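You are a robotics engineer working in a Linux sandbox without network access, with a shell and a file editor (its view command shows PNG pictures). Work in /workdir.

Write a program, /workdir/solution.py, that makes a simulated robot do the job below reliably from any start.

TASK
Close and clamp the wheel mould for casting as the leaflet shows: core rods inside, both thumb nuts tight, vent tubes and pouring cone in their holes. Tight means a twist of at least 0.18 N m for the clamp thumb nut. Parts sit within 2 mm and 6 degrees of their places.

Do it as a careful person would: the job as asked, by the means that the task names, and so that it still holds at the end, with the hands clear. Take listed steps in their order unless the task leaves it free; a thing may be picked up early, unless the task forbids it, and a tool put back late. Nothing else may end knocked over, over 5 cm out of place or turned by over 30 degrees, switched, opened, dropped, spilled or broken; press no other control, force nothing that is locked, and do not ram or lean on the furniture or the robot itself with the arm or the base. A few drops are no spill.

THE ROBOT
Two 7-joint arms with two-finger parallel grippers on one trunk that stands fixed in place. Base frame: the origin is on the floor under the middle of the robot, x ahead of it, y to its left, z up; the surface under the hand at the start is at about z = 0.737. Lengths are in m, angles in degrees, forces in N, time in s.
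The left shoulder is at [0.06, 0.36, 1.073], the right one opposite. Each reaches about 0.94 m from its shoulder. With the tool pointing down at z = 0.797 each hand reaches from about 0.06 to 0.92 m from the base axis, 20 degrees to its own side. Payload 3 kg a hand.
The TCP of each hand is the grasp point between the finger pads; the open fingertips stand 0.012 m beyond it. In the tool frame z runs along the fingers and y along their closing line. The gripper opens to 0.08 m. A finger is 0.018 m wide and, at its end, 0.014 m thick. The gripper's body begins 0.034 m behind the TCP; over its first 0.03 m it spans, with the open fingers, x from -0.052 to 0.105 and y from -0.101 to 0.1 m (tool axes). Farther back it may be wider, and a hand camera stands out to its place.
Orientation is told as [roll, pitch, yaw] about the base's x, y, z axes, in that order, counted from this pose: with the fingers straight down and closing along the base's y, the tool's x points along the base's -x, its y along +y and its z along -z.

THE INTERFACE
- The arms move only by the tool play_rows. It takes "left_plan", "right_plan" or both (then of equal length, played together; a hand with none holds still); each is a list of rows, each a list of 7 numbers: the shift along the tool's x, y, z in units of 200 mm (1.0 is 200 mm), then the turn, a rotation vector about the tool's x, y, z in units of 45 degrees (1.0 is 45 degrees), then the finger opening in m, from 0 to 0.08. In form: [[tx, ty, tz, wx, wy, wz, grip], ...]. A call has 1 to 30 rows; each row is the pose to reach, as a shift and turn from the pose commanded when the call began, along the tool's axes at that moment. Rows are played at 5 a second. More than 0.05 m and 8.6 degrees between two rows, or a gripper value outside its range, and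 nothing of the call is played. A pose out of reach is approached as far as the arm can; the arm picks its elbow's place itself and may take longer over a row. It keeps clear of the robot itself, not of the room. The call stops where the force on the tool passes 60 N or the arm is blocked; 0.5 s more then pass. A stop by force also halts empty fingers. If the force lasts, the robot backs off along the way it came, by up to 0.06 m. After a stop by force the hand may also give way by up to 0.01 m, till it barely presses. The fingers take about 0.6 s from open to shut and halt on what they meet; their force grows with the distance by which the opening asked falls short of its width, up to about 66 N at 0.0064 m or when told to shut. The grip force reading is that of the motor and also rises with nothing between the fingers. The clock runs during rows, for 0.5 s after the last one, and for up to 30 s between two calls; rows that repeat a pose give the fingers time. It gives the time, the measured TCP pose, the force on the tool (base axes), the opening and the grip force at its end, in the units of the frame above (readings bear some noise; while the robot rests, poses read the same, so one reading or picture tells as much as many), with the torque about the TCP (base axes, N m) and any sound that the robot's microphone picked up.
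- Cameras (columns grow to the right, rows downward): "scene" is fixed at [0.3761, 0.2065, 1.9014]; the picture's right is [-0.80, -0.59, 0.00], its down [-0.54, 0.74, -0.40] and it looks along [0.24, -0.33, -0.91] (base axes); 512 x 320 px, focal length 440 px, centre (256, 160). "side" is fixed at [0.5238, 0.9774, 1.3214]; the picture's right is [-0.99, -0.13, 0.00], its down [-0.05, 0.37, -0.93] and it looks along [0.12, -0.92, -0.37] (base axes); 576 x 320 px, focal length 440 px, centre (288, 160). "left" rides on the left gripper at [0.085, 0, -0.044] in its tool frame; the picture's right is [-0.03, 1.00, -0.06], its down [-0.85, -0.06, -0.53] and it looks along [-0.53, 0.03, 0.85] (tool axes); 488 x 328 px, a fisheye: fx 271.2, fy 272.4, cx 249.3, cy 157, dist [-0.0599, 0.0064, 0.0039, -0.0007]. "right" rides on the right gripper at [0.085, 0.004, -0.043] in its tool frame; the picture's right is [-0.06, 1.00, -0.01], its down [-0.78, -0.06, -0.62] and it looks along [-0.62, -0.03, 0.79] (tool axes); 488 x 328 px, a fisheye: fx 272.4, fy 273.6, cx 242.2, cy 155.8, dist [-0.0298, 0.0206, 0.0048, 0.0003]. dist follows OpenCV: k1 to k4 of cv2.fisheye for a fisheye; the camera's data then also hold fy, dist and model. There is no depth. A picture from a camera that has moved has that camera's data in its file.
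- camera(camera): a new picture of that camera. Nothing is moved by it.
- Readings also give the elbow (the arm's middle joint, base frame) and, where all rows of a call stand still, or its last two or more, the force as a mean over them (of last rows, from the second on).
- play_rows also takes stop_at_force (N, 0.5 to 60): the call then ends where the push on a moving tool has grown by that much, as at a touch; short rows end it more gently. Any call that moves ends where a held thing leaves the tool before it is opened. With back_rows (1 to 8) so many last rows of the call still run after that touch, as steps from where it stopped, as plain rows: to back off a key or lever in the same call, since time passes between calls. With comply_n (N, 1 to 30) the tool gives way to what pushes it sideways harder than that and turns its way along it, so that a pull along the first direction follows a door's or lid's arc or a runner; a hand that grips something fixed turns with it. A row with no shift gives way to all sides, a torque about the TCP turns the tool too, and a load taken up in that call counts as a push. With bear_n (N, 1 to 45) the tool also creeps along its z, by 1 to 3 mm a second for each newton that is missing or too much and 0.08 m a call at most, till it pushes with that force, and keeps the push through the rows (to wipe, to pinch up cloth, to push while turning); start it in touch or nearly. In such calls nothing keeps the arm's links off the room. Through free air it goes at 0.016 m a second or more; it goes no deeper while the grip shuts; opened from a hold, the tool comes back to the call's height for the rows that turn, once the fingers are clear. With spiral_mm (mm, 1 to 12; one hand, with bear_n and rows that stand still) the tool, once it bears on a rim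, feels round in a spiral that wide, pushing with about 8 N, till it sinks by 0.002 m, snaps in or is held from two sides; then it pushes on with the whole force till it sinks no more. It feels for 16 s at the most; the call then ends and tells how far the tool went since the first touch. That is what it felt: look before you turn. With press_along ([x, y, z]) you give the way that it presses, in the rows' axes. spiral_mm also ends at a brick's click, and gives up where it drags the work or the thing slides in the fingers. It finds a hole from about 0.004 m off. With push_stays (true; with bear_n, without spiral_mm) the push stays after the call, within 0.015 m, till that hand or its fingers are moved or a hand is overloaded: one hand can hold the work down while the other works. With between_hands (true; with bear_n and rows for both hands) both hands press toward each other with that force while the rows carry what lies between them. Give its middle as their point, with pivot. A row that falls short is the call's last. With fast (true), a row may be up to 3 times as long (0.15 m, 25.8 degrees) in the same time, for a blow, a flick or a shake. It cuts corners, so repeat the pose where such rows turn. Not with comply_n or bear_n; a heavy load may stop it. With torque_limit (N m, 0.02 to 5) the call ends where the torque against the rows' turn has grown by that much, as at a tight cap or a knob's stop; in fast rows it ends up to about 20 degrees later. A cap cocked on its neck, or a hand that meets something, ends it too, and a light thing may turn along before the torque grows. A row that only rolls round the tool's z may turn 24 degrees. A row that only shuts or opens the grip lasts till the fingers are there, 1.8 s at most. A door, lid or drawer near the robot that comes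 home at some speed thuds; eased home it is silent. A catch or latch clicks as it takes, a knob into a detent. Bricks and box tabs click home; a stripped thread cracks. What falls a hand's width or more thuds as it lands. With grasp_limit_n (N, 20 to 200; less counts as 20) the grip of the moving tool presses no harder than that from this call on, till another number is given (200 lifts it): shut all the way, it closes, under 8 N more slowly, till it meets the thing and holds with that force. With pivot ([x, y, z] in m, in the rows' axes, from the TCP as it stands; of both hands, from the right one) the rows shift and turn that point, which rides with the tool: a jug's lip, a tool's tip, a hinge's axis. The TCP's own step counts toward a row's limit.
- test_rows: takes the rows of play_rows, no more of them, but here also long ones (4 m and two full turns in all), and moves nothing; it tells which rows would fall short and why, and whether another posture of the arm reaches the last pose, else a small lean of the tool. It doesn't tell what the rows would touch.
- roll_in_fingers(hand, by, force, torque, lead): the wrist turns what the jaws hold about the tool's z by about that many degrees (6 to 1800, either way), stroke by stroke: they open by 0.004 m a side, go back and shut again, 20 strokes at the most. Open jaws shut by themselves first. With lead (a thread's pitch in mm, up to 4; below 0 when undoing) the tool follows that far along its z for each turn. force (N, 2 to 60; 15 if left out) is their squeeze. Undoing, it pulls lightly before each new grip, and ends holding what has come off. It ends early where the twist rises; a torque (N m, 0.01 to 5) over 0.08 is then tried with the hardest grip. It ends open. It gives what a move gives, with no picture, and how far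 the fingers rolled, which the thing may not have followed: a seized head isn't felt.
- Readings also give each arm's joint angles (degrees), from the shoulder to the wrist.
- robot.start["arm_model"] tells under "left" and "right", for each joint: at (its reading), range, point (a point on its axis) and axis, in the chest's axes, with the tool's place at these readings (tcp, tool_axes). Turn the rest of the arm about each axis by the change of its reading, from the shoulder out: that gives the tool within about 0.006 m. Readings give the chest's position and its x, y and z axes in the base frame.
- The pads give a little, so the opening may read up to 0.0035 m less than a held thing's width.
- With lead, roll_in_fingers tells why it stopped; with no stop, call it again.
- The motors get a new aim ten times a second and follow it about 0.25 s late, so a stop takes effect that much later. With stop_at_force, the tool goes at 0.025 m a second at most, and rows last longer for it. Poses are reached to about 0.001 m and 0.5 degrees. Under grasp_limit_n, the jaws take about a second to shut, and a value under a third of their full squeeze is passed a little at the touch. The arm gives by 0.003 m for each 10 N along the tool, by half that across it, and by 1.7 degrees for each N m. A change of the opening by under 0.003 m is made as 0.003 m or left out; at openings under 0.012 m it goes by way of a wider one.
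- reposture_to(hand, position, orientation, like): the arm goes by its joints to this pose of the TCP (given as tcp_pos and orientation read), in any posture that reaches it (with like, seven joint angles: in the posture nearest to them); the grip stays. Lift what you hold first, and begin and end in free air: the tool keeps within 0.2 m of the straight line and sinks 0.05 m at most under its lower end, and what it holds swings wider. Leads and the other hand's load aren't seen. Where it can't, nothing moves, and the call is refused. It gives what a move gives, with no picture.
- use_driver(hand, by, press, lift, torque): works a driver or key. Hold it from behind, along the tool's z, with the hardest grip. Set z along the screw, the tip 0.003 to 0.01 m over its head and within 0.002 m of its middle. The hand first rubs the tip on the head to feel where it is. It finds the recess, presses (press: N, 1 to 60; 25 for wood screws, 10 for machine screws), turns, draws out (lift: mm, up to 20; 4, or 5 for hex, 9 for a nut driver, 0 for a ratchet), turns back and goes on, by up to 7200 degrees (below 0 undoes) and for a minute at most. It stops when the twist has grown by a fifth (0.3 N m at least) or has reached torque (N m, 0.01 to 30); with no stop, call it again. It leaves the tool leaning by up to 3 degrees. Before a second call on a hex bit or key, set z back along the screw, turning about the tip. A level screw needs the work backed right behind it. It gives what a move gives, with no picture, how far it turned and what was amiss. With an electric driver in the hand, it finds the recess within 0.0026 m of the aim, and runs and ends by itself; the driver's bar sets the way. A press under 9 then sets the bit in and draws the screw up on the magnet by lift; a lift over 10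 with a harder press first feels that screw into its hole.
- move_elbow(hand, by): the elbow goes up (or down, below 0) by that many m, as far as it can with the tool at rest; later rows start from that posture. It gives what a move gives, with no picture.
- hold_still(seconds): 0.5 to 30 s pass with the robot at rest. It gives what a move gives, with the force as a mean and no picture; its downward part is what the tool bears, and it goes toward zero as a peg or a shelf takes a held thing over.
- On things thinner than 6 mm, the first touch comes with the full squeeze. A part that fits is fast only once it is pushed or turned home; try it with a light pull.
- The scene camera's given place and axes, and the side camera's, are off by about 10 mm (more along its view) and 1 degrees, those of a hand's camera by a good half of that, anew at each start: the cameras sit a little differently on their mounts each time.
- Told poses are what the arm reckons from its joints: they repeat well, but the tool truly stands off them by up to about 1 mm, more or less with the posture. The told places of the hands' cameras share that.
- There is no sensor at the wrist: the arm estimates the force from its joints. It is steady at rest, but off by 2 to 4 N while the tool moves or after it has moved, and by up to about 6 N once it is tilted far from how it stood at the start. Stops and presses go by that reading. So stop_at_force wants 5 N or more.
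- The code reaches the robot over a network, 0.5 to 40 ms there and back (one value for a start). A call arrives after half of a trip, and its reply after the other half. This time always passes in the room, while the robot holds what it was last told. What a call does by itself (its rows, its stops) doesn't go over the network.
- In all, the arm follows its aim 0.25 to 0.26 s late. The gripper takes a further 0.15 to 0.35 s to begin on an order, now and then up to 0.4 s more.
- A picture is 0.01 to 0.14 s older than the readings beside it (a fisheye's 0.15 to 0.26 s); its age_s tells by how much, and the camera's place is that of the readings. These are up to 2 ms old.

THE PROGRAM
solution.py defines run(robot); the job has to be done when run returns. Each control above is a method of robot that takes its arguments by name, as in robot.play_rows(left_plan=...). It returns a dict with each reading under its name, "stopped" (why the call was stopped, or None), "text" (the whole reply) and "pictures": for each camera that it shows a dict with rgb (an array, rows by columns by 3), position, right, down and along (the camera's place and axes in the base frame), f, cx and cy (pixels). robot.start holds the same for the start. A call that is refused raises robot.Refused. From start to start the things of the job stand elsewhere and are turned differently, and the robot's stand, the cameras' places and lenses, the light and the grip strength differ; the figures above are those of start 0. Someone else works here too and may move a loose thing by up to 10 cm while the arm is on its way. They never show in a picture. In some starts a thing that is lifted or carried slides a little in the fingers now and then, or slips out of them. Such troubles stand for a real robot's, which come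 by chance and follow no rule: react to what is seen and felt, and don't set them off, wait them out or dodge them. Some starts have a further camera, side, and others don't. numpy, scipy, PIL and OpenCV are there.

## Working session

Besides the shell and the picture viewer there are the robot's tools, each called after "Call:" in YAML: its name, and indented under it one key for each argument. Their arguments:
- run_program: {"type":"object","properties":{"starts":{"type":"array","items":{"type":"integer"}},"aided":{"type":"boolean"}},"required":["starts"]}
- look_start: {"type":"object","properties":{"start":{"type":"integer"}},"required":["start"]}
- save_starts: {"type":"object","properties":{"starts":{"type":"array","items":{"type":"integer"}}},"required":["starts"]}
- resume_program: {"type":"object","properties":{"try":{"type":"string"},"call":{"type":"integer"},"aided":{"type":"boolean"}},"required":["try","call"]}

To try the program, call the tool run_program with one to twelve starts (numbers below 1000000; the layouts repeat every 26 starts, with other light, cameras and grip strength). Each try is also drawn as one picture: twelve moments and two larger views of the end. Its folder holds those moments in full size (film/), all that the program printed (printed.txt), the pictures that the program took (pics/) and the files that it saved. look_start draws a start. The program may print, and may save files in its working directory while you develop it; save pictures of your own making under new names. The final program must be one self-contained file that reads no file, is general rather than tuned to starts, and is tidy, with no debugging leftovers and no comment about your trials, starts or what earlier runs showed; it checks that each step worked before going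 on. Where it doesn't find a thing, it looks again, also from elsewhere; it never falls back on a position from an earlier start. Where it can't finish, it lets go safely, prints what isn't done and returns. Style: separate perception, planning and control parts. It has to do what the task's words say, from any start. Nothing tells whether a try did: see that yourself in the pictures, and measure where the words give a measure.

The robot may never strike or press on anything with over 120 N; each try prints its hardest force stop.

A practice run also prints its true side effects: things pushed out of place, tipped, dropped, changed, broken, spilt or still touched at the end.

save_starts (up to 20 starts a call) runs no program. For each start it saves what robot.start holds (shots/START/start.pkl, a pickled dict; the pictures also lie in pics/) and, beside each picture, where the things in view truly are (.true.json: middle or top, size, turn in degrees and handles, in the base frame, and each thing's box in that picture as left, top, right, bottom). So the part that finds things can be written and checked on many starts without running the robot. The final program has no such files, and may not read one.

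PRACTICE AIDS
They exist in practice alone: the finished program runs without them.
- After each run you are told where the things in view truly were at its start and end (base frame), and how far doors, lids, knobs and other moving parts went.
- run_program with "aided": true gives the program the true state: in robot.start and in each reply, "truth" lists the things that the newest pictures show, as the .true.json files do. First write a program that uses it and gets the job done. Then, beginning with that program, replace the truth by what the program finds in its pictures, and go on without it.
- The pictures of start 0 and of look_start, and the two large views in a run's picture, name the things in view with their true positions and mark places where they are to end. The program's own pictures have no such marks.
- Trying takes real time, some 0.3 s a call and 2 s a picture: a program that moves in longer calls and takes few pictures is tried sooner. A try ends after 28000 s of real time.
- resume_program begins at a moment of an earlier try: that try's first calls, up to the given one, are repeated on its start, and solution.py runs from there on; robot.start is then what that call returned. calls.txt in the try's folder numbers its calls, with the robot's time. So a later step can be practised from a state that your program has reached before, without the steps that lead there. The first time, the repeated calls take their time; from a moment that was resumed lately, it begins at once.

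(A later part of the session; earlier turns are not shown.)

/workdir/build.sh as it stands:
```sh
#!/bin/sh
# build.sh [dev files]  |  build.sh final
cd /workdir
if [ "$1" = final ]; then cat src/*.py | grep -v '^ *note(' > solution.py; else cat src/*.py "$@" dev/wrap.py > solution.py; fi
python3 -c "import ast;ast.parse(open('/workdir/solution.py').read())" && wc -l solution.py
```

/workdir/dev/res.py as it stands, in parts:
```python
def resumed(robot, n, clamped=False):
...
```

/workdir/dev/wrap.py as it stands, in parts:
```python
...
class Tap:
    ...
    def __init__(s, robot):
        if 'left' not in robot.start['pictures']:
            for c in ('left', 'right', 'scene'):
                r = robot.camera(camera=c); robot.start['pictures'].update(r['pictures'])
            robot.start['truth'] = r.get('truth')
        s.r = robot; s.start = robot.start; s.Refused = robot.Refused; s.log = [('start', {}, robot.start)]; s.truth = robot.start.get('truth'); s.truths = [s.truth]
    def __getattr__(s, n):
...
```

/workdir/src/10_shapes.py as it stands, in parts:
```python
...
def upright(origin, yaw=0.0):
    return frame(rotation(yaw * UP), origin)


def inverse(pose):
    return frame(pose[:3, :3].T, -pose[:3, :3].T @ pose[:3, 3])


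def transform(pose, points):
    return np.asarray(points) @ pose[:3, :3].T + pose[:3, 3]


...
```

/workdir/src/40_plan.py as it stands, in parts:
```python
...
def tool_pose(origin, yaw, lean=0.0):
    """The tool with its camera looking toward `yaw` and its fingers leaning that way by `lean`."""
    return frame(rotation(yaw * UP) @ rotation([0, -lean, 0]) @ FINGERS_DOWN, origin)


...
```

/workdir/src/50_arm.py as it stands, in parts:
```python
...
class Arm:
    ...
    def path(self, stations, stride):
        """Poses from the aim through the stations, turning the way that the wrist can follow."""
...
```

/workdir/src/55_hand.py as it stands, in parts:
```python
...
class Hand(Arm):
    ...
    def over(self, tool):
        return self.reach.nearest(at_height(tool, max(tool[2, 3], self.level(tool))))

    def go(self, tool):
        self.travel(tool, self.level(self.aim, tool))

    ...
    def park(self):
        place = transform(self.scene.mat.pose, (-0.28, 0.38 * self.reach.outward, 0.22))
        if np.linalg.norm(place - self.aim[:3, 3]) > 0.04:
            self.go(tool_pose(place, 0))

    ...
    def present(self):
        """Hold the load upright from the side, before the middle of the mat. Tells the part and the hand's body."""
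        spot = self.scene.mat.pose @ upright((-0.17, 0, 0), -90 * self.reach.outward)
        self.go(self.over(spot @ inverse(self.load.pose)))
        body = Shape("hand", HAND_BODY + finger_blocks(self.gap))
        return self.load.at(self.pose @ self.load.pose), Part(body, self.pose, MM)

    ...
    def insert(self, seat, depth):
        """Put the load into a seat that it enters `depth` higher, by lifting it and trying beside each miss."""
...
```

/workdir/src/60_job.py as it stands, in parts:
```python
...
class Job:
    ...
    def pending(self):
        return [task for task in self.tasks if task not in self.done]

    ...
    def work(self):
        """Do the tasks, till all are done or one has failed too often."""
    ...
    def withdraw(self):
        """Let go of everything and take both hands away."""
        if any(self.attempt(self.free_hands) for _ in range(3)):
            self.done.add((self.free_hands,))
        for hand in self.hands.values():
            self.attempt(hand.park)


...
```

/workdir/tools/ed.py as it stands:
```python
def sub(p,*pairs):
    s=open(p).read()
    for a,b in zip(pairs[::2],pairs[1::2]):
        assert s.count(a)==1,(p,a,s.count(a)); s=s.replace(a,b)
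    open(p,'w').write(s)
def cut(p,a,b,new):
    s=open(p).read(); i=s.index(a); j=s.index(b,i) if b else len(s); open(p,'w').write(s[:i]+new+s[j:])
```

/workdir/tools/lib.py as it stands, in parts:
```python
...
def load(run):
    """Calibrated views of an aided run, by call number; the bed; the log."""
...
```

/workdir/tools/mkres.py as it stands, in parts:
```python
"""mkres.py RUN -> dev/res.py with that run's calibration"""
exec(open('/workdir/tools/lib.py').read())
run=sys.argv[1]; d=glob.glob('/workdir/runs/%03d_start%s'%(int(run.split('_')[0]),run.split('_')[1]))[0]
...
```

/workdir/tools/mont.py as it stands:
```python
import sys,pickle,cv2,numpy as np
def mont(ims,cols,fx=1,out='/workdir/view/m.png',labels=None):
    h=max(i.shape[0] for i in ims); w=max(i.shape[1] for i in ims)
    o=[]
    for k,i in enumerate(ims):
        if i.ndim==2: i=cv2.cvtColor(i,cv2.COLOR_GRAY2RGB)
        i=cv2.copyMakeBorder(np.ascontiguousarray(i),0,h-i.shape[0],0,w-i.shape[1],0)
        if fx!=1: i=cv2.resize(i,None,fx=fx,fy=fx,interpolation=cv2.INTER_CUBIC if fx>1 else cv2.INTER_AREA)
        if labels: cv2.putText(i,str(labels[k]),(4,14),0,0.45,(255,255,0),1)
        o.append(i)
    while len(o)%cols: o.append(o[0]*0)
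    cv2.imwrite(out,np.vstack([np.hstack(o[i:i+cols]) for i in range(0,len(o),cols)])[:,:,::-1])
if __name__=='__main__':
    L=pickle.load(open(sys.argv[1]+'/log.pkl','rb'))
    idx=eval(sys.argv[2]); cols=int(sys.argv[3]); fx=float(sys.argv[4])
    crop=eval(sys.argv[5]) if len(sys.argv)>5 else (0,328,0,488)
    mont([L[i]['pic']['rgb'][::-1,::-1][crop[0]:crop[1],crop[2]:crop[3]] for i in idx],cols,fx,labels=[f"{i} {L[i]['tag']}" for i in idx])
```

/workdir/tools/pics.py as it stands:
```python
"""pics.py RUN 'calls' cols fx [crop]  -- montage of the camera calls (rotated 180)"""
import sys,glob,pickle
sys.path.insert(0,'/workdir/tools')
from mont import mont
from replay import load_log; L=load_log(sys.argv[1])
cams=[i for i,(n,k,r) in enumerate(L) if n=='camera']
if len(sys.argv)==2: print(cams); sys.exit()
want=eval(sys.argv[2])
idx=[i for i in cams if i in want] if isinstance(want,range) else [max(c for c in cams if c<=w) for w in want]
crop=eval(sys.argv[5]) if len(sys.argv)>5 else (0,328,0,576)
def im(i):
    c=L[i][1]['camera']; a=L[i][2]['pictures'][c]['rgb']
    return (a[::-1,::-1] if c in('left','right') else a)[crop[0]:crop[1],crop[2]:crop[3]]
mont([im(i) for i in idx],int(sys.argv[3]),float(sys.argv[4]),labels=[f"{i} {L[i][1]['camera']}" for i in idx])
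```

Call:
resume_program:
  try: "024_start126"
  call: 207
  aided: true

```text
start 126: the program crashed; ended at 360 s after 0 calls; force stops 0; side effects: none; picture: runs/025_start126/film.png
truly, at the start (base frame, m): pink mould half middle [0.701, 0.096, 0.75], turned 20.0 degrees; blue mould half middle [0.651, -0.274, 0.748], turned 159.0 degrees; pressure plate middle [0.743, -0.1, 0.744], turned 80.0 degrees; brass core rod middle [0.785, 0.128, 0.756], turned -62.0 degrees; vent tube middle [0.744, 0.048, 0.766], turned 20.0 degrees; brass core rod middle [0.778, 0.087, 0.756], turned -104.0 degrees; vent tube middle [0.764, 0.005, 0.767], turned -153.0 degrees; pouring cone middle [0.827, -0.111, 0.761], turned -99.0 degrees; clamp thumb nut middle [0.804, -0.055, 0.747], turned 36.0 degrees; clamp thumb nut middle [0.693, -0.458, 0.738], turned -35.0 degrees; clamp bed middle [0.645, -0.083, 0.768], turned -100.0 degrees; teal project board middle [0.687, -0.09, 0.743], turned -100.0 degrees; mould leaflet middle [0.958, -0.119, 0.864], turned -102.0 degrees
truly, at the end (base frame, m): pink mould half middle [0.645, -0.083, 0.759], turned -100.0 degrees; blue mould half middle [0.651, -0.274, 0.748], turned 159.0 degrees; pressure plate middle [0.743, -0.1, 0.744], turned 80.0 degrees; brass core rod middle [0.716, -0.029, 0.743], turned -138.0 degrees; vent tube middle [0.761, 0.05, 0.753], turned -95.0 degrees; brass core rod middle [0.742, 0.068, 0.743], turned -106.0 degrees; vent tube middle [0.695, -0.08, 0.742], turned 175.0 degrees; pouring cone middle [0.775, -0.133, 0.75], turned -68.0 degrees; clamp thumb nut middle [0.804, -0.055, 0.747], turned 36.0 degrees; clamp thumb nut middle [0.667, -0.28, 0.763], turned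 -36.0 degrees; clamp bed middle [0.645, -0.083, 0.768], turned -100.0 degrees; teal project board middle [0.687, -0.09, 0.743], turned -100.0 degrees; mould leaflet middle [0.958, -0.119, 0.864], turned -102.0 degrees
Traceback (most recent call last):
  File "solution.py", line 1835, in run
    _run(TAP)
    ~~~~^^^^^
  File "solution.py", line 1777, in run
    job = resumed(robot, 1); sc = job.scene
  File "solution.py", line 1762, in resumed
    job = Job(robot); sc = job.scene
  File "solution.py", line 1534, in __init__
    self.hands = {side: Hand(robot, side, readings, self.scene) for side in ("left", "right")}
                        ~~~~^^^^^^^^^^^^^^^^^^^^^^^^^^^^^^^^^^^
  File "solution.py", line 1244, in __init__
    super().__init__(robot, side, readings)
    ~~~~~~~~~~~~~~~~^^^^^^^^^^^^^^^^^^^^^^^
  File "solution.py", line 1112, in __init__
    self.told_mounts = [inverse(self.pose) @ told_pose(robot.start["pictures"][side])]
                                                       ~~~~~~~~~~~~~~~~~~~~~~~^^^^^^
KeyError: 'right'

cpu 0
Traceback (most recent call last):
  File "solution.py", line 1835, in run
    _run(TAP)
    ~~~~^^^^^
  File "solution.py", line 1777, in run
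    job = resumed(robot, 1); sc = job.scene
  File "solution.py", line 1762, in resumed
    job = Job(robot); sc = job.scene
  File "solution.py", line 1534, in __init__
    self.hands = {side: Hand(robot, side, readings, self.scene) for side in ("left", "right")}
                        ~~~~^^^^^^^^^^^^^^^^^^^^^^^^^^^^^^^^^^^
  File "solution.py", line 1244, in __init__
    super().__init__(robot, side, readings)
    ~~~~~~~~~~~~~~~~^^^^^^^^^^^^^^^^^^^^^^^
  File "solution.py", line 1112, in __init__
    self.told_mounts = [inverse(self.pose) @ told_pose(robot.start["pictures"][side])]
                                                       ~~~~~~~~~~~~~~~~~~~~~~~^^^^^^
KeyError: 'right'
```

```bash
cd /workdir && sed -i "s/if 'left' not in robot.start\['pictures'\]:/if len(robot.start['pictures']) < 3:/" dev/wrap.py && python3 - <<'EOF'
import sys; sys.path.insert(0,'/workdir/tools')
from ed import sub
sub('dev/wrap.py',"            robot.start['truth'] = r.get('truth')\n","            robot.start['truth'] = r.get('truth'); robot.start.update({k: v for k, v in robot.hold_still(seconds=0.5).items() if k.startswith(('left_', 'right_', 'chest', 'clock'))})\n")
EOF
./build.sh dev/res.py dev/ex12.py
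```

```text
1848 solution.py
```

Call:
resume_program:
  try: "024_start126"
  call: 207
  aided: true

```text
start 126: the program crashed; ended at 418 s after 27 calls; force stops 0; side effects: none; picture: runs/026_start126/film.png
truly, at the start (base frame, m): pink mould half middle [0.701, 0.096, 0.75], turned 20.0 degrees; blue mould half middle [0.651, -0.274, 0.748], turned 159.0 degrees; pressure plate middle [0.743, -0.1, 0.744], turned 80.0 degrees; brass core rod middle [0.785, 0.128, 0.756], turned -62.0 degrees; vent tube middle [0.744, 0.048, 0.766], turned 20.0 degrees; brass core rod middle [0.778, 0.087, 0.756], turned -104.0 degrees; vent tube middle [0.764, 0.005, 0.767], turned -153.0 degrees; pouring cone middle [0.827, -0.111, 0.761], turned -99.0 degrees; clamp thumb nut middle [0.804, -0.055, 0.747], turned 36.0 degrees; clamp thumb nut middle [0.693, -0.458, 0.738], turned -35.0 degrees; clamp bed middle [0.645, -0.083, 0.768], turned -100.0 degrees; teal project board middle [0.687, -0.09, 0.743], turned -100.0 degrees; mould leaflet middle [0.958, -0.119, 0.864], turned -102.0 degrees
truly, at the end (base frame, m): pink mould half middle [0.645, -0.083, 0.759], turned -100.0 degrees; blue mould half middle [0.651, -0.274, 0.748], turned 159.0 degrees; pressure plate middle [0.743, -0.1, 0.744], turned 80.0 degrees; vent tube middle [0.761, 0.05, 0.753], turned -95.0 degrees; brass core rod middle [0.742, 0.068, 0.743], turned -106.0 degrees; vent tube middle [0.695, -0.08, 0.742], turned 175.0 degrees; pouring cone middle [0.775, -0.133, 0.75], turned -68.0 degrees; clamp thumb nut middle [0.804, -0.055, 0.747], turned 36.0 degrees; clamp thumb nut middle [0.667, -0.28, 0.763], turned -36.0 degrees; clamp bed middle [0.645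, -0.083, 0.768], turned -100.0 degrees; teal project board middle [0.687, -0.09, 0.743], turned -100.0 degrees
Traceback (most recent call last):
  File "solution.py", line 1835, in run
    _run(TAP)
    ~~~~^^^^^
  File "solution.py", line 1784, in run
    giver.go(giver.over(spot @ sg.hold))
    ~~~~~~~~^^^^^^^^^^^^^^^^^^^^^^^^^^^^
  File "solution.py", line 1266, in go
    self.travel(tool, self.level(self.aim, tool))
    ~~~~~~~~~~~^^^^^^^^^^^^^^^^^^^^^^^^^^^^^^^^^^
  File "solution.py", line 1166, in travel
    raise Setback(f"the {self.side} arm was stopped on its way")
<run_path>.Setback: the right arm was stopped on its way

cpu 0
Traceback (most recent call last):
  File "solution.py", line 1835, in run
    _run(TAP)
    ~~~~^^^^^
  File "solution.py", line 1784, in run
    giver.go(giver.over(spot @ sg.hold))
    ~~~~~~~~^^^^^^^^^^^^^^^^^^^^^^^^^^^^
  File "solution.py", line 1266, in go
    self.travel(tool, self.level(self.aim, tool))
    ~~~~~~~~~~~^^^^^^^^^^^^^^^^^^^^^^^^^^^^^^^^^^
  File "solution.py", line 1166, in travel
    raise Setback(f"the {self.side} arm was stopped on its way")
<run_path>.Setback: the right arm was stopped on its way
```

```bash
cd /workdir && cat runs/026*/notes.txt | cut -c1-420; python3 tools/pics.py 26 'range(5,30)' 3 0.8; python3 -c "
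import pickle;d=pickle.load(open('shots/0/start.pkl','rb'));print(d['arm_model']['right']['range'])"
```

```text
[3 t=372] park [-27.7 -14.7  32.5 150.6  11.6  42.6  -4.9]
[5 t=379] giver [ 0.52 -0.05  0.92] [ -11.3   39.4   38.3  118.4   87.9   64.8 -152.7] [0.32 0.36 1.28] [-6.7  0.  -5.5]
[7 t=387] taker 90 True 0.0 [ 0.14 -0.27  0.3 ] [ 34.4   8.8  -1.4 126.    0.5  45.4  42.8]
[13 t=398] taker 180 True 0.0 [0.54 0.13 0.1 ] [ 30.3   8.8   2.7 126.1  -0.2  45.1 -46.9]
[20 t=411] park [-24.6 -14.4  29.3 150.9  10.7  42.3  -4.2]
[22 t=414] park [ -0.6 -39.  -13.3 171.7 -11.2  47.1  -3.3]
   [23] ! play_rows the right forearm leant on something, up to 20 N | stopped in row 15 (right hand): the arm was blocked; 
[[-164.0, 164.0], [-99.0, 99.0], [-164.0, 164.0], [6.0, 174.0], [-164.0, 164.0], [-33.0, 179.0], [-209.0, 119.0]]
```

View /workdir/view/m.png

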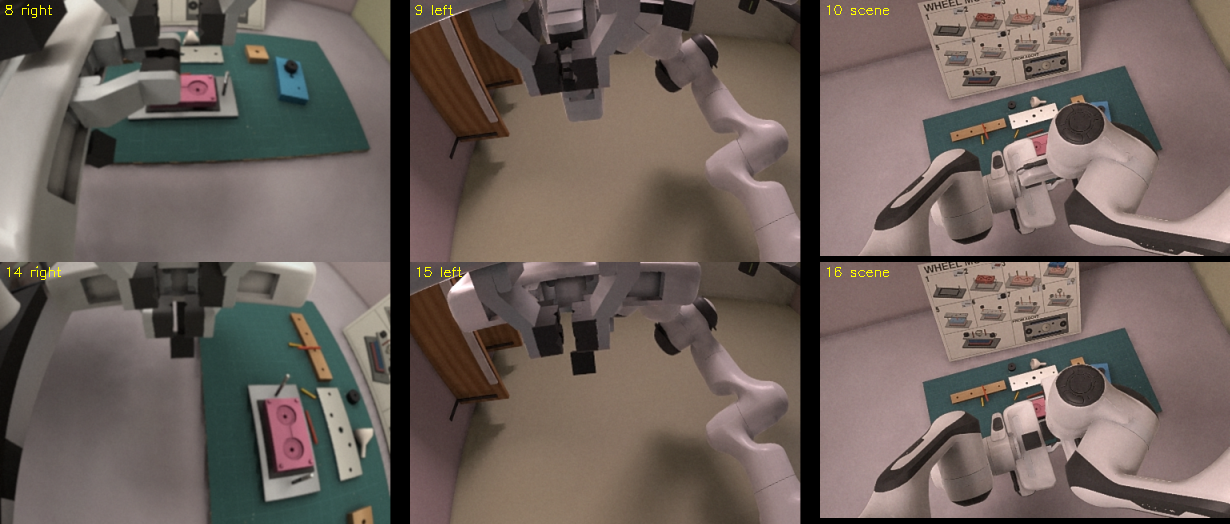

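```bash
cd /workdir && python3 -c "
import pickle;d=pickle.load(open('shots/0/start.pkl','rb'));print(d['arm_model']['left']);print(d['arm_model']['right'])
L=pickle.load(open('runs/026_start126/log.pkl','rb'))
for i in (5,22,23): print(L[i][2]['text'], len(L[i][1].get('right_plan',[])))
"; ls runs/026*/film
```

```text
{'at': [-29.57, -22.76, -0.05, 140.73, -0.07, 62.13, -29.67], 'range': [[-164.0, 164.0], [-99.0, 99.0], [-164.0, 164.0], [6.0, 174.0], [-164.0, 164.0], [-33.0, 179.0], [-209.0, 119.0]], 'point': [[0.06, 0.36, 0.0], [0.06, 0.36, 0.0], [-0.0463, 0.2997, 0.2914], [0.0198, 0.3373, 0.3233], [0.3483, 0.524, 0.2161], [0.3483, 0.524, 0.2161], [0.4246, 0.5674, 0.1089]], 'axis': [[0.0, 0.0, -1.0], [-0.4935, 0.8697, 0.0], [0.3365, 0.1909, -0.9221], [-0.4943, 0.8693, -0.0004], [-0.7679, -0.4364, 0.469], [-0.4938, 0.8696, 0.0008], [0.0019, 0.0002, 1.0]], 'slides': [False, False, False, False, False, False, False], 'tcp': [0.4244, 0.5674, 0.0089], 'tool_axes': [[-1.0, 0.0013, 0.0019], [0.0013, 1.0, -0.0002], [-0.0019, -0.0002, -1.0]]}
{'at': [0.63, -14.69, 3.95, 137.66, 1.17, 56.98, 3.75], 'range': [[-164.0, 164.0], [-99.0, 99.0], [-164.0, 164.0], [6.0, 174.0], [-164.0, 164.0], [-33.0, 179.0], [-209.0, 119.0]], 'point': [[0.06, -0.36, 0.0], [0.06, -0.36, 0.0], [-0.0201, -0.3609, 0.3057], [0.0594, -0.3543, 0.3265], [0.4255, -0.3283, 0.1866], [0.4255, -0.3283, 0.1866], [0.5133, -0.3224, 0.0796]], 'axis': [[0.0, 0.0, 1.0], [-0.011, 0.9999, 0.0], [-0.2536, -0.0028, 0.9673], [-0.0776, 0.9968, -0.0175], [0.8368, 0.0556, -0.5446], [-0.0666, 0.9978, -0.0004], [0.0005, -0.0003, -1.0]], 'slides': [False, False, False, False, False, False, False], 'tcp': [0.5134, -0.3225, -0.0204], 'tool_axes': [[-1.0, -0.0012, -0.0005], [-0.0012, 1.0, -0.0003], [0.0005, -0.0003, -1.0]]}
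clock: 379.3
left_tcp_pos: [0.5211, -0.0499, 0.9245]
left_orientation: [-41.7, -90.0, -58.3]
left_contact_force: [-6.7, 0.0, -5.5]
left_mean force: [-6.64, 0.04, -5.56]
left_wrist_torque: [-0.09, 0.16, 0.7]
left_finger_gap: 0.0063
left_gripper_force: 0.1
left_joint angles: [-11.3, 39.4, 38.3, 118.4, 87.9, 64.8, -152.7]
left_elbow: [0.3158, 0.3591, 1.2761]
right_tcp_pos: [0.3448, -0.4157, 0.9599]
right_orientation: [-0.3, -0.1, 0.0]
right_contact_force: [0.0, 1.4, 1.9]
right_mean force: [-0.18, 1.39, 1.94]
right_wrist_torque: [-0.15, -0.01, -0.04]
right_finger_gap: 0.0174
right_gripper_force: 0.0
right_joint angles: [10.9, -42.0, -26.9, 171.4, -23.7, 49.6, 6.1]
right_elbow: [-0.0872, -0.4261, 1.357]
left joints allow a turn about the tool's z of: [50.0, -270.0]
chest position: [0.0, 0.0, 1.0729]
chest axes: [[1.0, 0.0, 0.0], [0.0, 1.0, 0.0], [0.0, 0.0, 1.0]] 0
clock: 414.4
left_tcp_pos: [0.475, 0.3315, 0.9604]
left_orientation: [-0.2, 0.0, -0.2]
left_contact_force: [-0.7, -2.4, -1.4]
left_mean force: [-0.73, -2.43, -1.39]
left_wrist_torque: [0.27, -0.06, 0.09]
left_finger_gap: 0.0183
left_gripper_force: 0.0
left_joint angles: [-24.6, -14.4, 29.3, 150.9, 10.7, 42.3, -4.2]
left_elbow: [0.069, 0.319, 1.397]
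right_tcp_pos: [0.3463, -0.4173, 0.9603]
right_orientation: [0.2, -0.1, -0.1]
right_contact_force: [0.7, -0.1, 0.6]
right_mean force: [0.68, 0.07, 0.57]
right_wrist_torque: [-0.07, 0.14, 0.01]
right_finger_gap: 0.0069
right_gripper_force: 0.0
right_joint angles: [-0.6, -39.0, -13.3, 171.7, -11.2, 47.1, -3.3]
right_elbow: [-0.0771, -0.3778, 1.369]
left joints allow a turn about the tool's z of: [210.0, -160.0]
chest position: [0.0, 0.0, 1.0729]
chest axes: [[1.0, 0.0, 0.0], [0.0, 1.0, 0.0], [0.0, 0.0, 1.0]] 0
clock: 417.8
left_tcp_pos: [0.4749, 0.332, 0.9603]
left_orientation: [-0.2, 0.0, -0.2]
left_contact_force: [-1.9, -2.4, -2.1]
left_wrist_torque: [0.19, -0.08, 0.16]
left_finger_gap: 0.0183
left_gripper_force: 0.0
left_joint angles: [-24.6, -14.5, 29.3, 150.9, 10.7, 42.3, -4.2]
left_elbow: [0.0681, 0.3191, 1.397]
right_tcp_pos: [0.4327, -0.2425, 0.9416]
right_orientation: [33.0, -33.5, 30.9]
right_contact_force: [1.0, -1.0, 1.2]
right_wrist_torque: [-0.19, 0.17, -0.1]
right_finger_gap: 0.0069
right_gripper_force: 0.1
right_joint angles: [67.8, -32.4, -65.9, 163.2, 38.0, 25.0, -72.2]
right_elbow: [0.077, -0.5191, 1.358]
right joints allow a turn about the tool's z of: [210.0, -210.0]
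the right forearm leant on something, up to 20 N
chest position: [-0.0001, 0.0005, 1.0729]
chest axes: [[1.0, 0.0001, 0.0001], [-0.0001, 1.0, -0.0005], [-0.0001, 0.0005, 1.0]]
stops so far: 1
stopped in row 15 (right hand): the arm was blocked; the commanded pose is now the measured one 29
00_360s.png
01_360s.png
02_360s.png
03_360s.png
04_379s.png
05_379s.png
06_387s.png
07_387s.png
08_398s.png
09_398s.png
10_418s.png
11_418s.png
```

View /workdir/runs/026_start126/film.png

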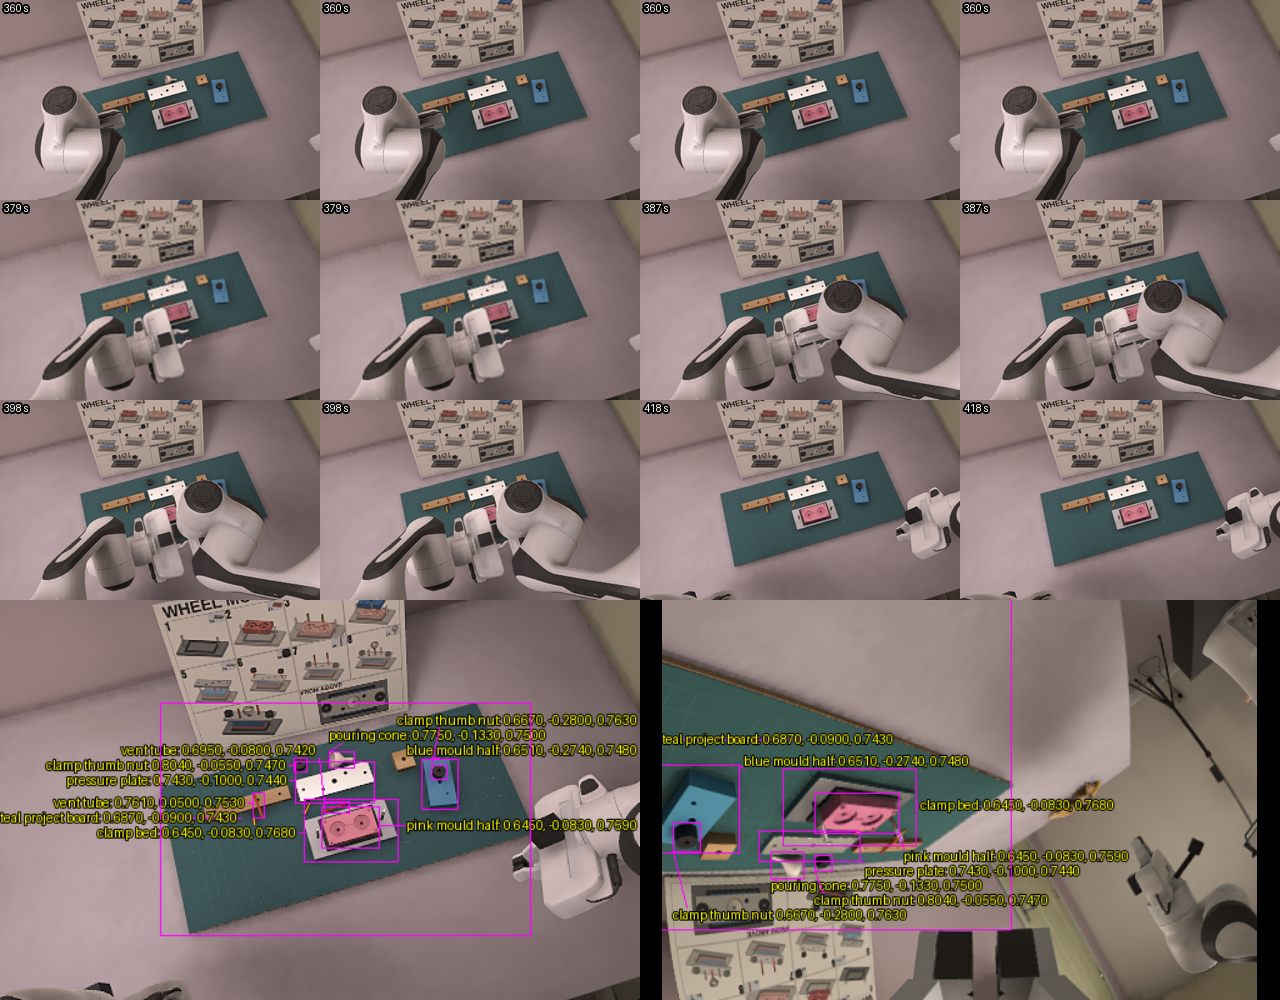

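```bash
cd /workdir && python3 - <<'EOF'
import sys; sys.path.insert(0,'/workdir/tools')
from ed import sub
sub('src/55_hand.py','''        place = transform(self.scene.mat.pose, (-0.28, 0.38 * self.reach.outward, 0.22))
''','''        place = np.array([0.44, 0.53 * self.reach.outward, self.scene.floor + 0.24])
''',
'''        """Hold the load upright from the side, before the middle of the mat. Tells the part and the hand's body."""
        spot = self.scene.mat.pose @ upright((-0.17, 0, 0), -90 * self.reach.outward)
        self.go(self.over(spot @ inverse(self.load.pose)))
''','''        """Hold the load upright from the side, midway between the arms. Tells the part and the hand's body."""
        place, inward = (0.56, 0, self.scene.floor), -90 * self.reach.outward
        self.go(self.over(tool_pose(place, inward)))
        self.go(self.over(upright(place, inward) @ inverse(self.load.pose)))
''')
EOF
cat > dev/ex13.py <<'EOF'


def run(robot):
    job = resumed(robot, 1)
    job.work(); job.withdraw(); print([job.tasks[t] for t in job.pending()])
EOF
./build.sh dev/res.py dev/ex13.py
```

```text
1832 solution.py
```

Call:
resume_program:
  try: "024_start126"
  call: 207
  aided: true

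```text
start 126: the program ran to its end; ended at 1600 s after 580 calls; force stops 0; side effects: none; picture: runs/027_start126/film.png
truly, at the start (base frame, m): pink mould half middle [0.701, 0.096, 0.75], turned 20.0 degrees; blue mould half middle [0.651, -0.274, 0.748], turned 159.0 degrees; pressure plate middle [0.743, -0.1, 0.744], turned 80.0 degrees; brass core rod middle [0.785, 0.128, 0.756], turned -62.0 degrees; vent tube middle [0.744, 0.048, 0.766], turned 20.0 degrees; brass core rod middle [0.778, 0.087, 0.756], turned -104.0 degrees; vent tube middle [0.764, 0.005, 0.767], turned -153.0 degrees; pouring cone middle [0.827, -0.111, 0.761], turned -99.0 degrees; clamp thumb nut middle [0.804, -0.055, 0.747], turned 36.0 degrees; clamp thumb nut middle [0.693, -0.458, 0.738], turned -35.0 degrees; clamp bed middle [0.645, -0.083, 0.768], turned -100.0 degrees; teal project board middle [0.687, -0.09, 0.743], turned -100.0 degrees; mould leaflet middle [0.958, -0.119, 0.864], turned -102.0 degrees
truly, at the end (base frame, m): pink mould half middle [0.646, -0.083, 0.759], turned -100.0 degrees; blue mould half middle [0.645, -0.083, 0.774], turned -100.0 degrees; pressure plate middle [0.646, 0.129, 0.744], turned 170.0 degrees; vent tube middle [0.554, -0.218, 0.766], turned -105.0 degrees; brass core rod middle [0.649, -0.061, 0.766], turned -121.0 degrees; vent tube middle [0.696, -0.08, 0.742], turned 175.0 degrees; pouring cone middle [0.775, -0.133, 0.751], turned -69.0 degrees; clamp thumb nut middle [0.804, -0.055, 0.747], turned 36.0 degrees; clamp thumb nut middle [0.648, -0.066, 0.789], turned 65.0 degrees
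Setback: the mould is not where it was.
Setback: the mould is not where it was.
Setback: the pressure plate slipped out of the fingers.
Setback: the mould is not where it was.
Setback: the pressure plate slipped out of the fingers.
Setback: the mould is not where it was.
Setback: the mould is not where it was.
Setback: the mould is not where it was.
['find the parts', 'fit the pressure plate', 'fit the thumb nut', 'run the thumb nut down', 'fit the thumb nut', 'run the thumb nut down', 'tighten both thumb nuts', 'fit the vent tube', 'fit the vent tube', 'fit the pouring cone', 'check the finished mould']
cpu 193
```

```bash
cd /workdir && grep -v guess runs/027*/notes.txt | cut -c1-250
```

```text
[18 t=398] survey 11 11 half e-0.0,-0.4,0.4,y0.0 late e0.1,0.2,0.4,y0.3  nut e0.3,0.2,0.1  nut e0.3,-0.4,0.7 cone e0.6,-0.4,15.5,t70/71 tube e0.6,0.1,2.0,t90/90 tube e-0.7,0.3,0.9,t90/89  rod e-0.5,-0.3,0.7,t90/90  rod e1.2,-0.3,1.1,t90/90
[18 t=398] ===== core rod pressure plate aside right 4.8 [ 0. -0. 80.] [  0.  -0. -10.]
[22 t=429]   located 0.99 e-0.0,0.6,0.1,y0.3 [-0.07  0.4  -0.26]
[25 t=433]   hover 0.96 e-0.1,0.6,-0.1,y0.2
[26 t=434]   reached 0.0 [-0.5  0.4  0. ]
[29 t=437]   gripped e-0.1,0.5,-0.2,y0.2 44.1 44.5 38.0 [-0.7 -0.4 -0.1]
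[32 t=444]   in hand 0.87 [-0.42 -0.31 -0.15] [ 0.03  0.02 -0.1 ] e0.0,0.3,-0.4,y-0.4 44.1 mould 0.45
[34 t=449]     down [0.9  0.52 0.15] [0.6 1.6 1.3]
[36 t=452] ===== core rod core rod fit left 3.6 handover [ -0.   0. -52.]
[41 t=467]   mould 0.9 clam e0.4,0.1,-0.3,y0.2 pink e0.4,0.3,0.4,y0.2
[46 t=480]   located 0.62 e-0.6,0.8,1.5,t90/91 [-0.06  1.05  1.18]
[49 t=486]   hover 0.59 e-0.6,0.7,1.0,t90/92
[52 t=491]   reached 0.0 [-0.6  0.5  4.5]
[55 t=494]   gripped e-0.7,-0.3,0.6,t90/92 4.2 5.4 39.3 [-0.4  1.2  4.1]
[62 t=511]   located 0.76 e1.0,-0.1,-0.9,t177/3 [ 0.85  1.78 -1.72]
[65 t=516]   hover 0.75 e1.0,0.1,-0.6,t177/4
[69 t=523]   reached 0.0 [-2.6  0.3  0.9]
[72 t=526]   gripped e1.0,0.0,-0.5,t177/4 4.4 5.4 39.3 [-2.7  0.7  0.6]
[79 t=541]   in hand 0.59 [ 0.   -0.18  0.  ] [-0. -0.  0.] e0.1,-0.8,-0.8,t177/0 4.4 mould 0.93
[83 t=548]    peck 0 [0. 0.] [0.12 0.  ] depth 8.9
[84 t=551]     down [-0.12 -0.3  -0.53] [-2.4  0.5  0.1]
[88 t=557]   result 0.85 [ 0.03 -0.08 -0.8 ] 0.0 e0.5,-0.5,-0.8,t180/0
[88 t=557] ===== core rod vent tube aside right 2.8 handover [ 0. -0. 30.]
[93 t=579]   located 0.87 e-0.4,0.3,1.5,t90/91 [ 0.23 -0.06 -0.13]
[96 t=585]   hover 0.6 e-0.4,0.3,1.3,t90/91
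[97 t=587]   reached 0.0 [-4.2 -0.8  3. ]
[100 t=590]   gripped e0.6,0.3,1.2,t90/91 3.2 4.5 38.8 [-4.6 -0.4  3.6]
[107 t=608]   located 0.83 e0.5,0.2,-0.5,t1/1 [ 0.14 -1.91 -0.45]
[110 t=614]   hover 0.7 e0.3,0.3,-0.5,t1/1
[114 t=620]   reached 0.0 [-0.2  1.4  2.6]
[117 t=623]   gripped e0.3,0.3,-0.5,t1/1 3.8 4.5 38.7 [-0.2  1.4  2.6]
[124 t=640]   in hand 0.85 [ 0.   -0.07  0.  ] [ 0. -0. -0.] e0.2,-0.1,0.3 3.8 mould 0.86
[126 t=643]     down [0.18 2.2  0.07] [-0.2  0.3  1. ]
[128 t=646] ===== core rod core rod fit right 2.1 handover [-0.  0. 44.]
[132 t=652]   mould 0.89 clam e0.3,0.4,-0.1,y0.3 pink e0.1,0.7,0.3,y0.2
[137 t=665]   located 0.62 e-0.3,0.1,0.6,t90/93 [-0.43  0.66  1.  ]
[140 t=670]   hover 0.52 e-0.3,0.2,1.0,t90/92
[141 t=672]   reached 0.0 [-2.3 -1.1  0.3]
[144 t=675]   gripped e-0.2,-0.8,1.1,t90/92 4.2 5.4 41.7 [-2.3 -0.9  2.6]
[151 t=693]   located 0.66 e-0.3,0.1,0.0,t179/2 [ 1.19 -1.52 -0.29]
[154 t=699]   hover 0.9 e-0.2,0.2,-0.3,t179/2
[155 t=700]   reached 0.0 [0.8 2.1 2.4]
[158 t=703]   gripped e0.8,0.2,-0.4,t178/3 4.4 5.4 38.8 [2.1 1.7 2. ]
[164 t=718]   in hand 0.67 [ 0.   -0.01  0.  ] [0. 0. 0.] e0.6,-0.1,0.8,t178/0 4.4 mould 0.89
[166 t=721]    peck 0 [0. 0.] [-0.17 -0.13] depth 8.9
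[167 t=724]     down [0.77 0.09 0.72] [-0.4  0.6  3.4]
[168 t=726]     down [0.77 0.09 0.72] [0.3 0.8 2.4]
[172 t=732]   result 0.79 [ 0.23 -0.13 -0.97] 0.1 e0.3,0.3,-1.1,t180/0
[172 t=732] ===== blue mould half blue mould half fit right 1.3 [  0.  -0. -21.] [-0. -0. 80.]
[176 t=737]   mould 0.93 clam e-0.5,-0.1,-0.2,y0.3 pink e0.3,0.2,0.3,y0.0
[180 t=744]   located 0.79 e-0.1,-0.1,0.2,y0.1 [-0.02  0.32 -0.16]
[183 t=748]   hover 0.88 e-0.0,-0.1,0.2,y0.1
[186 t=753]   reached 0.0 [1.  0.2 2.3]
[189 t=756]   gripped e-0.0,-0.1,0.2,y0.1 48.7 50.1 17.3 [1.1 0.1 2.4]
[192 t=763]   in hand 0.87 [-0.14  0.14 -0.27] [0.08 0.52 0.19] e-0.4,-0.1,-0.3,y0.0 48.7 mould 0.93
[196 t=769]    peck 0 [0. 0.] [-0.18  0.15] depth 13.7
[197 t=773]     down [-0.18 -0.41  0.11] [-0.4  2.3  2.9]
[201 t=779]   result 0.85 [-0.02  0.23 -0.2 ] 0.5 e0.2,0.4,-0.5,y-0.1
[201 t=779] ===== pressure plate pressure plate fit left 1.7 [ 0. -0. -9.] [  -0.   -0. -100.]
[206 t=791]   mould 0.92 clam e-0.5,0.1,-0.1,y0.2 pink e-0.5,0.3,0.5,y0.2 blue e0.3,0.2,0.2,y-0.1
[210 t=798]   located 0.99 e0.2,0.2,0.1,y0.4 [-0.21 -0.67  0.33]
[213 t=802]   hover 0.97 e0.2,0.2,-0.1,y0.4
[215 t=805]   reached 0.0 [-1.1 -2.4 -1.1]
[218 t=808]   gripped e0.2,0.1,-0.1,y0.4 44.1 44.5 37.9 [-1.3 -2.5 -1. ]
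[221 t=814]   in hand 0.92 [ 0.02 -0.11 -0.2 ] [ 0.33 -0.12 -0.02] e0.1,-0.2,-0.2,y0.3,t1/1 44.1 mould 0.0
[221 t=814] SETBACK the mould is not where it was
[223 t=820]   in hand 0.96 [-0.01  0.04  0.08] [ 0.11  0.12 -0.  ] e0.1,0.1,-0.1,y0.4 44.1 mould 0.61
[225 t=824]     down [ 0.44 -0.23  0.53] [-3.1  0.1  0. ]
[244 t=862] survey 8 8 late e-0.4,-0.4,0.3,y0.4  nut e0.4,0.2,0.2  nut e0.4,-0.2,0.9 cone e0.4,-0.3,16.1,t70/71 tube e0.1,0.5,-0.2 tube e-0.3,0.3,2.0,t90/90
[244 t=862] ===== pressure plate pressure plate fit left 1.8 [ -0.  -0. -10.] [  -0.   -0. -100.]
[249 t=888]   mould 0.97 clam e-0.6,0.2,-0.1,y0.2 pink e0.4,0.4,0.6,y0.0 blue e0.2,0.3,0.2,y-0.1
[253 t=894]   located 0.99 e-0.3,-0.4,0.2,y0.4 [ 0.07 -0.02 -0.02]
[256 t=899]   hover 0.98 e-0.3,-0.4,0.1,y0.4
[258 t=902]   reached 0.0 [-2.   0.4 -0.8]
[261 t=904]   gripped e-0.4,-0.4,-0.0,y0.4 44.3 44.5 38.1 [-1.4 -0.3 -0.2]
[264 t=911]   in hand 0.95 [ 0.    0.25 -2.11] [ 0.51 -0.09  0.  ] e-0.5,-0.1,0.5,y0.2 44.1 mould 0.0
[264 t=911] SETBACK the mould is not where it was
   [265] ! play_rows stopped in row 4 (left hand): the held thing left the tool; 
[265 t=913] SETBACK the pressure plate slipped out of the fingers
[284 t=951] survey 7 8  nut e0.3,-0.3,0.8  nut e73.4,-90.4,22.1 cone e0.6,-0.4,16.0,t70/70 tube e0.0,0.3,-0.2 tube e-0.4,0.5,1.4,t90/90
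[310 t=1037] survey 8 8 late e0.5,12.8,1.2,y-0.0,t1/0  nut e0.5,-0.2,0.7  nut e17.8,-34.6,-37.4 cone e0.8,-0.2,16.1,t70/70 tube e0.0,0.2,-0.2 tube e-0.3,0.5,1.4,t90/90
[310 t=1037] ===== pressure plate pressure plate fit right 1.8 [ 0. -0. 90.] [-0. -0. 80.]
[314 t=1074]   mould 0.89 clam e-0.5,-0.1,-0.1,y0.3 pink e0.5,0.2,0.6,y0.1 blue e0.4,0.1,0.2,y-0.1
[318 t=1078]   located 0.53 e0.4,10.0,0.1,y-0.1,t1/0 [-0.11 -2.76 -0.76]
[321 t=1083]   hover 0.57 e0.4,9.8,-0.1,y-0.1,t1/1
[323 t=1086]   reached 0.0 [0.5 1.4 2.4]
[326 t=1089]   gripped e-0.6,9.8,-0.2,y-0.1,t1/1 44.1 44.5 37.2 [0.5 1.4 2.4]
[329 t=1093]   in hand 0.53 [ 0.21 -0.04  0.19] [ 0.04 -0.21 -0.03] e1.7,10.6,-0.4,y0.3 44.1 mould 0.01
[329 t=1093] SETBACK the mould is not where it was
[331 t=1098]   in hand 0.51 [-2.68 -0.07  0.09] [ 0.15 -0.03 -0.01] e7.6,-0.9,-0.9,y-0.4 44.1 mould 0.38
[333 t=1103]     down [0.88 0.46 0.12] [-0.2  2.   2.4]
[353 t=1149] survey 8 8 late e-0.3,0.3,0.5,y0.1  nut e0.4,0.4,0.2  nut e0.5,-0.3,0.8 cone e0.7,-0.4,16.0,t70/70 tube e0.2,0.4,-0.2 tube e-0.4,0.3,2.2,t90/90
[353 t=1149] ===== pressure plate pressure plate fit left 1.7 [ -0.  -0. -10.] [  -0.   -0. -100.]
[358 t=1174]   mould 0.98 clam e-0.6,-0.0,0.0,y0.2 pink e-0.7,0.2,0.8,y-0.1 blue e0.2,0.1,0.4,y-0.1
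[362 t=1181]   located 0.99 e-0.1,0.4,0.2,y0.1 [ 0.24  0.06 -0.16]
[365 t=1185]   hover 0.94 e-0.2,0.4,-0.1,y0.1
[368 t=1190]   reached 0.0 [-1.3 -1.8  0. ]
[371 t=1192]   gripped e-0.2,0.4,-0.1,y0.2 44.3 44.5 38.8 [-1.4 -1.6 -0.1]
   [373] ! play_rows stopped in row 3 (left hand): the held thing left the tool; 
[373 t=1196] SETBACK the pressure plate slipped out of the fingers
[392 t=1232] survey 8 8 late e-0.1,-0.2,0.4,y0.2  nut e0.4,0.3,0.1  nut e0.4,-0.3,0.8 cone e0.5,-0.5,16.0,t70/71 tube e0.2,0.2,-0.2 tube e-0.6,-0.2,1.6,t90/89
[392 t=1232] ===== pressure plate pressure plate fit left 1.8 [  0.  -0. -10.] [  -0.   -0. -100.]
[397 t=1257]   mould 0.98 clam e-0.5,0.2,-0.1,y0.2 pink e-0.6,0.5,0.7,y-0.2 blue e0.3,0.3,0.3,y-0.1
[401 t=1264]   located 0.99 e0.0,-0.2,0.3,y0.2 [ 0.12  0.01 -0.01]
[404 t=1268]   hover 0.93 e0.0,-0.1,0.0,y0.2
[407 t=1273]   reached 0.0 [ 0.2 -0.9  0.6]
[410 t=1275]   gripped e0.0,0.8,-0.0,y0.2 44.1 44.5 38.8 [ 0.5 -1.4  0.7]
[413 t=1282]   in hand 0.96 [ 0.02 -0.24 -0.1 ] [ 0.58 -0.    0.01] e0.3,0.4,-0.4,y0.3 44.1 mould 0.0
[413 t=1282] SETBACK the mould is not where it was
[415 t=1287]   in hand 0.96 [ 0.03  0.01 -0.05] [0.18 0.02 0.01] e0.3,0.1,0.6,y0.4,t1/0 44.1 mould 0.94
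[417 t=1292]     down [0.85 0.13 0.4 ] [-3.1 -0.4 -1.3]
[436 t=1330] survey 8 8 late e0.2,-0.2,0.5,y0.4  nut e0.4,0.4,0.2  nut e0.4,-0.3,0.8 cone e0.7,-0.6,15.9,t70/70 tube e0.2,0.4,-0.2 tube e-0.4,-0.0,1.9,t90/90
[436 t=1330] ===== pressure plate pressure plate fit left 1.8 [  0.  -0. -10.] [  -0.   -0. -100.]
[441 t=1357]   mould 0.98 clam e-0.6,0.1,-0.1,y0.2 pink e-0.8,0.3,0.8,y-0.3 blue e0.2,0.2,0.4,y-0.1
[445 t=1364]   located 0.99 e0.4,-0.1,0.2,y0.4 [ 0.14  0.14 -0.16]
[448 t=1368]   hover 0.93 e0.3,-0.1,-0.1,y0.4
[449 t=1369]   reached 0.0 [-3.2 -1.7  1. ]
[452 t=1372]   gripped e0.2,-0.1,-0.1,y0.4 44.1 44.5 37.7 [-3.  -1.5  0.8]
[455 t=1378]   in hand 0.95 [-0.02 -0.09 -0.03] [ 0.54  0.   -0.02] e0.2,-0.4,-0.2,y0.3 44.1 mould 0.0
[455 t=1378] SETBACK the mould is not where it was
[457 t=1384]   in hand 0.96 [ 0.03  0.01 -0.04] [0.19 0.03 0.02] e-0.2,0.4,0.1,y0.1,t1/0 44.1 mould 0.74
[459 t=1388]     down [ 0.69 -0.18  0.3 ] [-1.7  0.1 -1.6]
[478 t=1426] survey 8 8 late e0.1,0.2,0.5,y0.1  nut e0.5,0.2,0.1  nut e0.5,-0.4,0.8 cone e0.5,-0.4,16.1,t70/70 tube e0.2,0.2,-0.2 tube e-0.4,-0.3,2.0,t90/90
[478 t=1426] ===== pressure plate pressure plate fit left 1.8 [  0.  -0. -10.] [  -0.   -0. -100.]
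[483 t=1454]   mould 0.98 clam e-0.5,0.2,-0.3,y0.2 pink e-0.6,0.4,0.7,y-0.1 blue e0.3,0.3,0.2,y-0.1
[487 t=1460]   located 0.99 e0.1,0.2,0.2,y0.1 [-0.01  0.07 -0.18]
[490 t=1465]   hover 0.94 e-0.1,0.2,-0.0,y0.1
[494 t=1471]   reached 0.0 [-2.6 -1.3  0.4]
[497 t=1473]   gripped e-0.0,0.2,-0.1,y0.1 44.1 44.5 38.5 [-2.6 -1.3  0.6]
[500 t=1480]   in hand 0.96 [ 0.07 -0.33 -0.16] [ 0.56  0.08 -0.08] e-0.1,-0.1,0.2,y0.0 44.1 mould 0.6
[505 t=1488]    peck 0 [0. 0.] [ 0.22 -0.11] depth 13.5
[506 t=1490]     down [ 1.03 -0.26 12.79] [-2.9 -1.6 -0.1]
[507 t=1492]     down [ 0.91 -0.26 12.79] [-2.8 -1.1 -1.2]
[509 t=1494]   in hand 0.95 [0.01 0.01 0.05] [ 0.05 -0.05 -0.01] e-0.1,0.5,-0.4,y0.2 44.1 mould 0.93
[514 t=1502]    peck 1 [0. 0.] [-0.25  0.07] depth 13.5
[515 t=1504]     down [ 0.42  0.03 12.64] [-2.2 -0.9  1. ]
[516 t=1506]     down [ 0.34 -0.17 12.54] [-2.3 -1.  -0.1]
[518 t=1507]   in hand 0.96 [-0.01  0.01 -0.01] [0.09 0.06 0.01] e0.4,0.1,-0.2,y0.2 44.1 mould 0.9
[525 t=1519]    peck 2 [-0.1 -0.1] [-0.08  0.  ] depth 13.5
[526 t=1520]     down [ 0.64 -0.42 12.62] [-1.3 -0.1 -0.7]
[527 t=1522]     down [ 0.64 -0.39 12.52] [-1.9 -0.9 -0.3]
[529 t=1524]   in hand 0.96 [-0.   -0.    0.01] [-0.02  0.03  0.01] e-0.4,0.4,0.9,y0.1,t1/0 44.1 mould 0.91
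[535 t=1534]    peck 3 [-0.1 -0.1] [-0.03 -0.17] depth 13.5
[536 t=1536]     down [ 0.83 -0.54 12.94] [-2.9 -0.6  0.9]
[537 t=1538]     down [ 0.73 -0.41 12.84] [-2.5 -1.1  1.3]
[539 t=1539]   in hand 0.96 [-0.02 -0.    0.02] [ 0.02  0.03 -0.01] e0.3,0.5,0.8,y0.2,t1/0 44.1 mould 0.64
[540 t=1541]    peck 4 [-0.1 -0.1] [-0.17 -0.22] depth 13.5
[541 t=1543]     down [ 0.64 -0.4  12.56] [-2.4 -1.   1.3]
[542 t=1545]     down [ 0.84  0.   12.66] [-1.8 -1.   0.8]
[544 t=1546]   in hand 0.96 [-0.03 -0.01  0.04] [-0.04  0.   -0.01] e0.1,0.8,0.8,y0.2,t1/0 44.1 mould 0.96
[549 t=1554]    peck 5 [-0.1 -0.1] [-0.32 -0.15] depth 13.5
[550 t=1556]     down [ 0.53 -0.16 12.7 ] [-2.7 -0.9 -0.1]
[551 t=1558]     down [ 0.83 -0.66 12.7 ] [-2.5 -0.8  1.5]
[553 t=1560]   in hand 0.96 [-0.07 -0.    0.04] [0.03 0.01 0.  ] e-0.4,0.3,0.1,y0.2,t1/0 44.1 mould 0.94
[557 t=1566]    peck 6 [-0.1 -0.1] [-0.02  0.02] depth 13.5
[558 t=1568]     down [ 0.44 -0.79 12.84] [-0.3 -1.7  0.6]
[559 t=1570]     down [ 0.44 -0.79 12.84] [-1.1 -1.8  0.6]
[561 t=1572]   in hand 0.95 [-0.19 -0.01  0.17] [-0.03  0.01  0.  ] e-0.1,0.1,0.9,y0.2,t1/0 44.1 mould 0.95
[564 t=1577]    peck 7 [-0.1 -0.1] [-0.19 -0.1 ] depth 13.5
[565 t=1579]     down [ 0.56 -0.8  13.  ] [-3.1 -2.1  1.1]
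[566 t=1581]     down [ 0.31 -0.68 12.9 ] [-3.4 -1.7 -0.1]
[568 t=1582]   in hand 0.95 [-0.56 -0.05  0.4 ] [ 0.11 -0.02  0.03] e0.0,0.6,0.5,y0.2,t1/0 44.1 mould 0.0
[568 t=1582] SETBACK the mould is not where it was
[570 t=1588]   in hand 0.0 [0.   0.01 4.  ] [ 0. -0. -0.] e-0.7,0.6,9.1,y-0.1,t1/0 44.1 mould 0.92
[572 t=1590]     down [ 1.38 -0.91  8.47] [-4.1 -0.9  0.4]
[573 t=1592]     down [ 1.51 -0.72  8.37] [-3.6 -0.7  0.9]
```

```bash
cd /workdir && python3 tools/pics.py 27 '[221,568,570,270,279,318]' 3 0.9; grep -h -A1 " peck" runs/021*/notes.txt | grep -v '^--' | paste - - | sed 's/\[[0-9]* t=[0-9]*\]//g' | cut -c1-130 | head -70
```

```text
grep: runs/021*/notes.txt: No such file or directory
```

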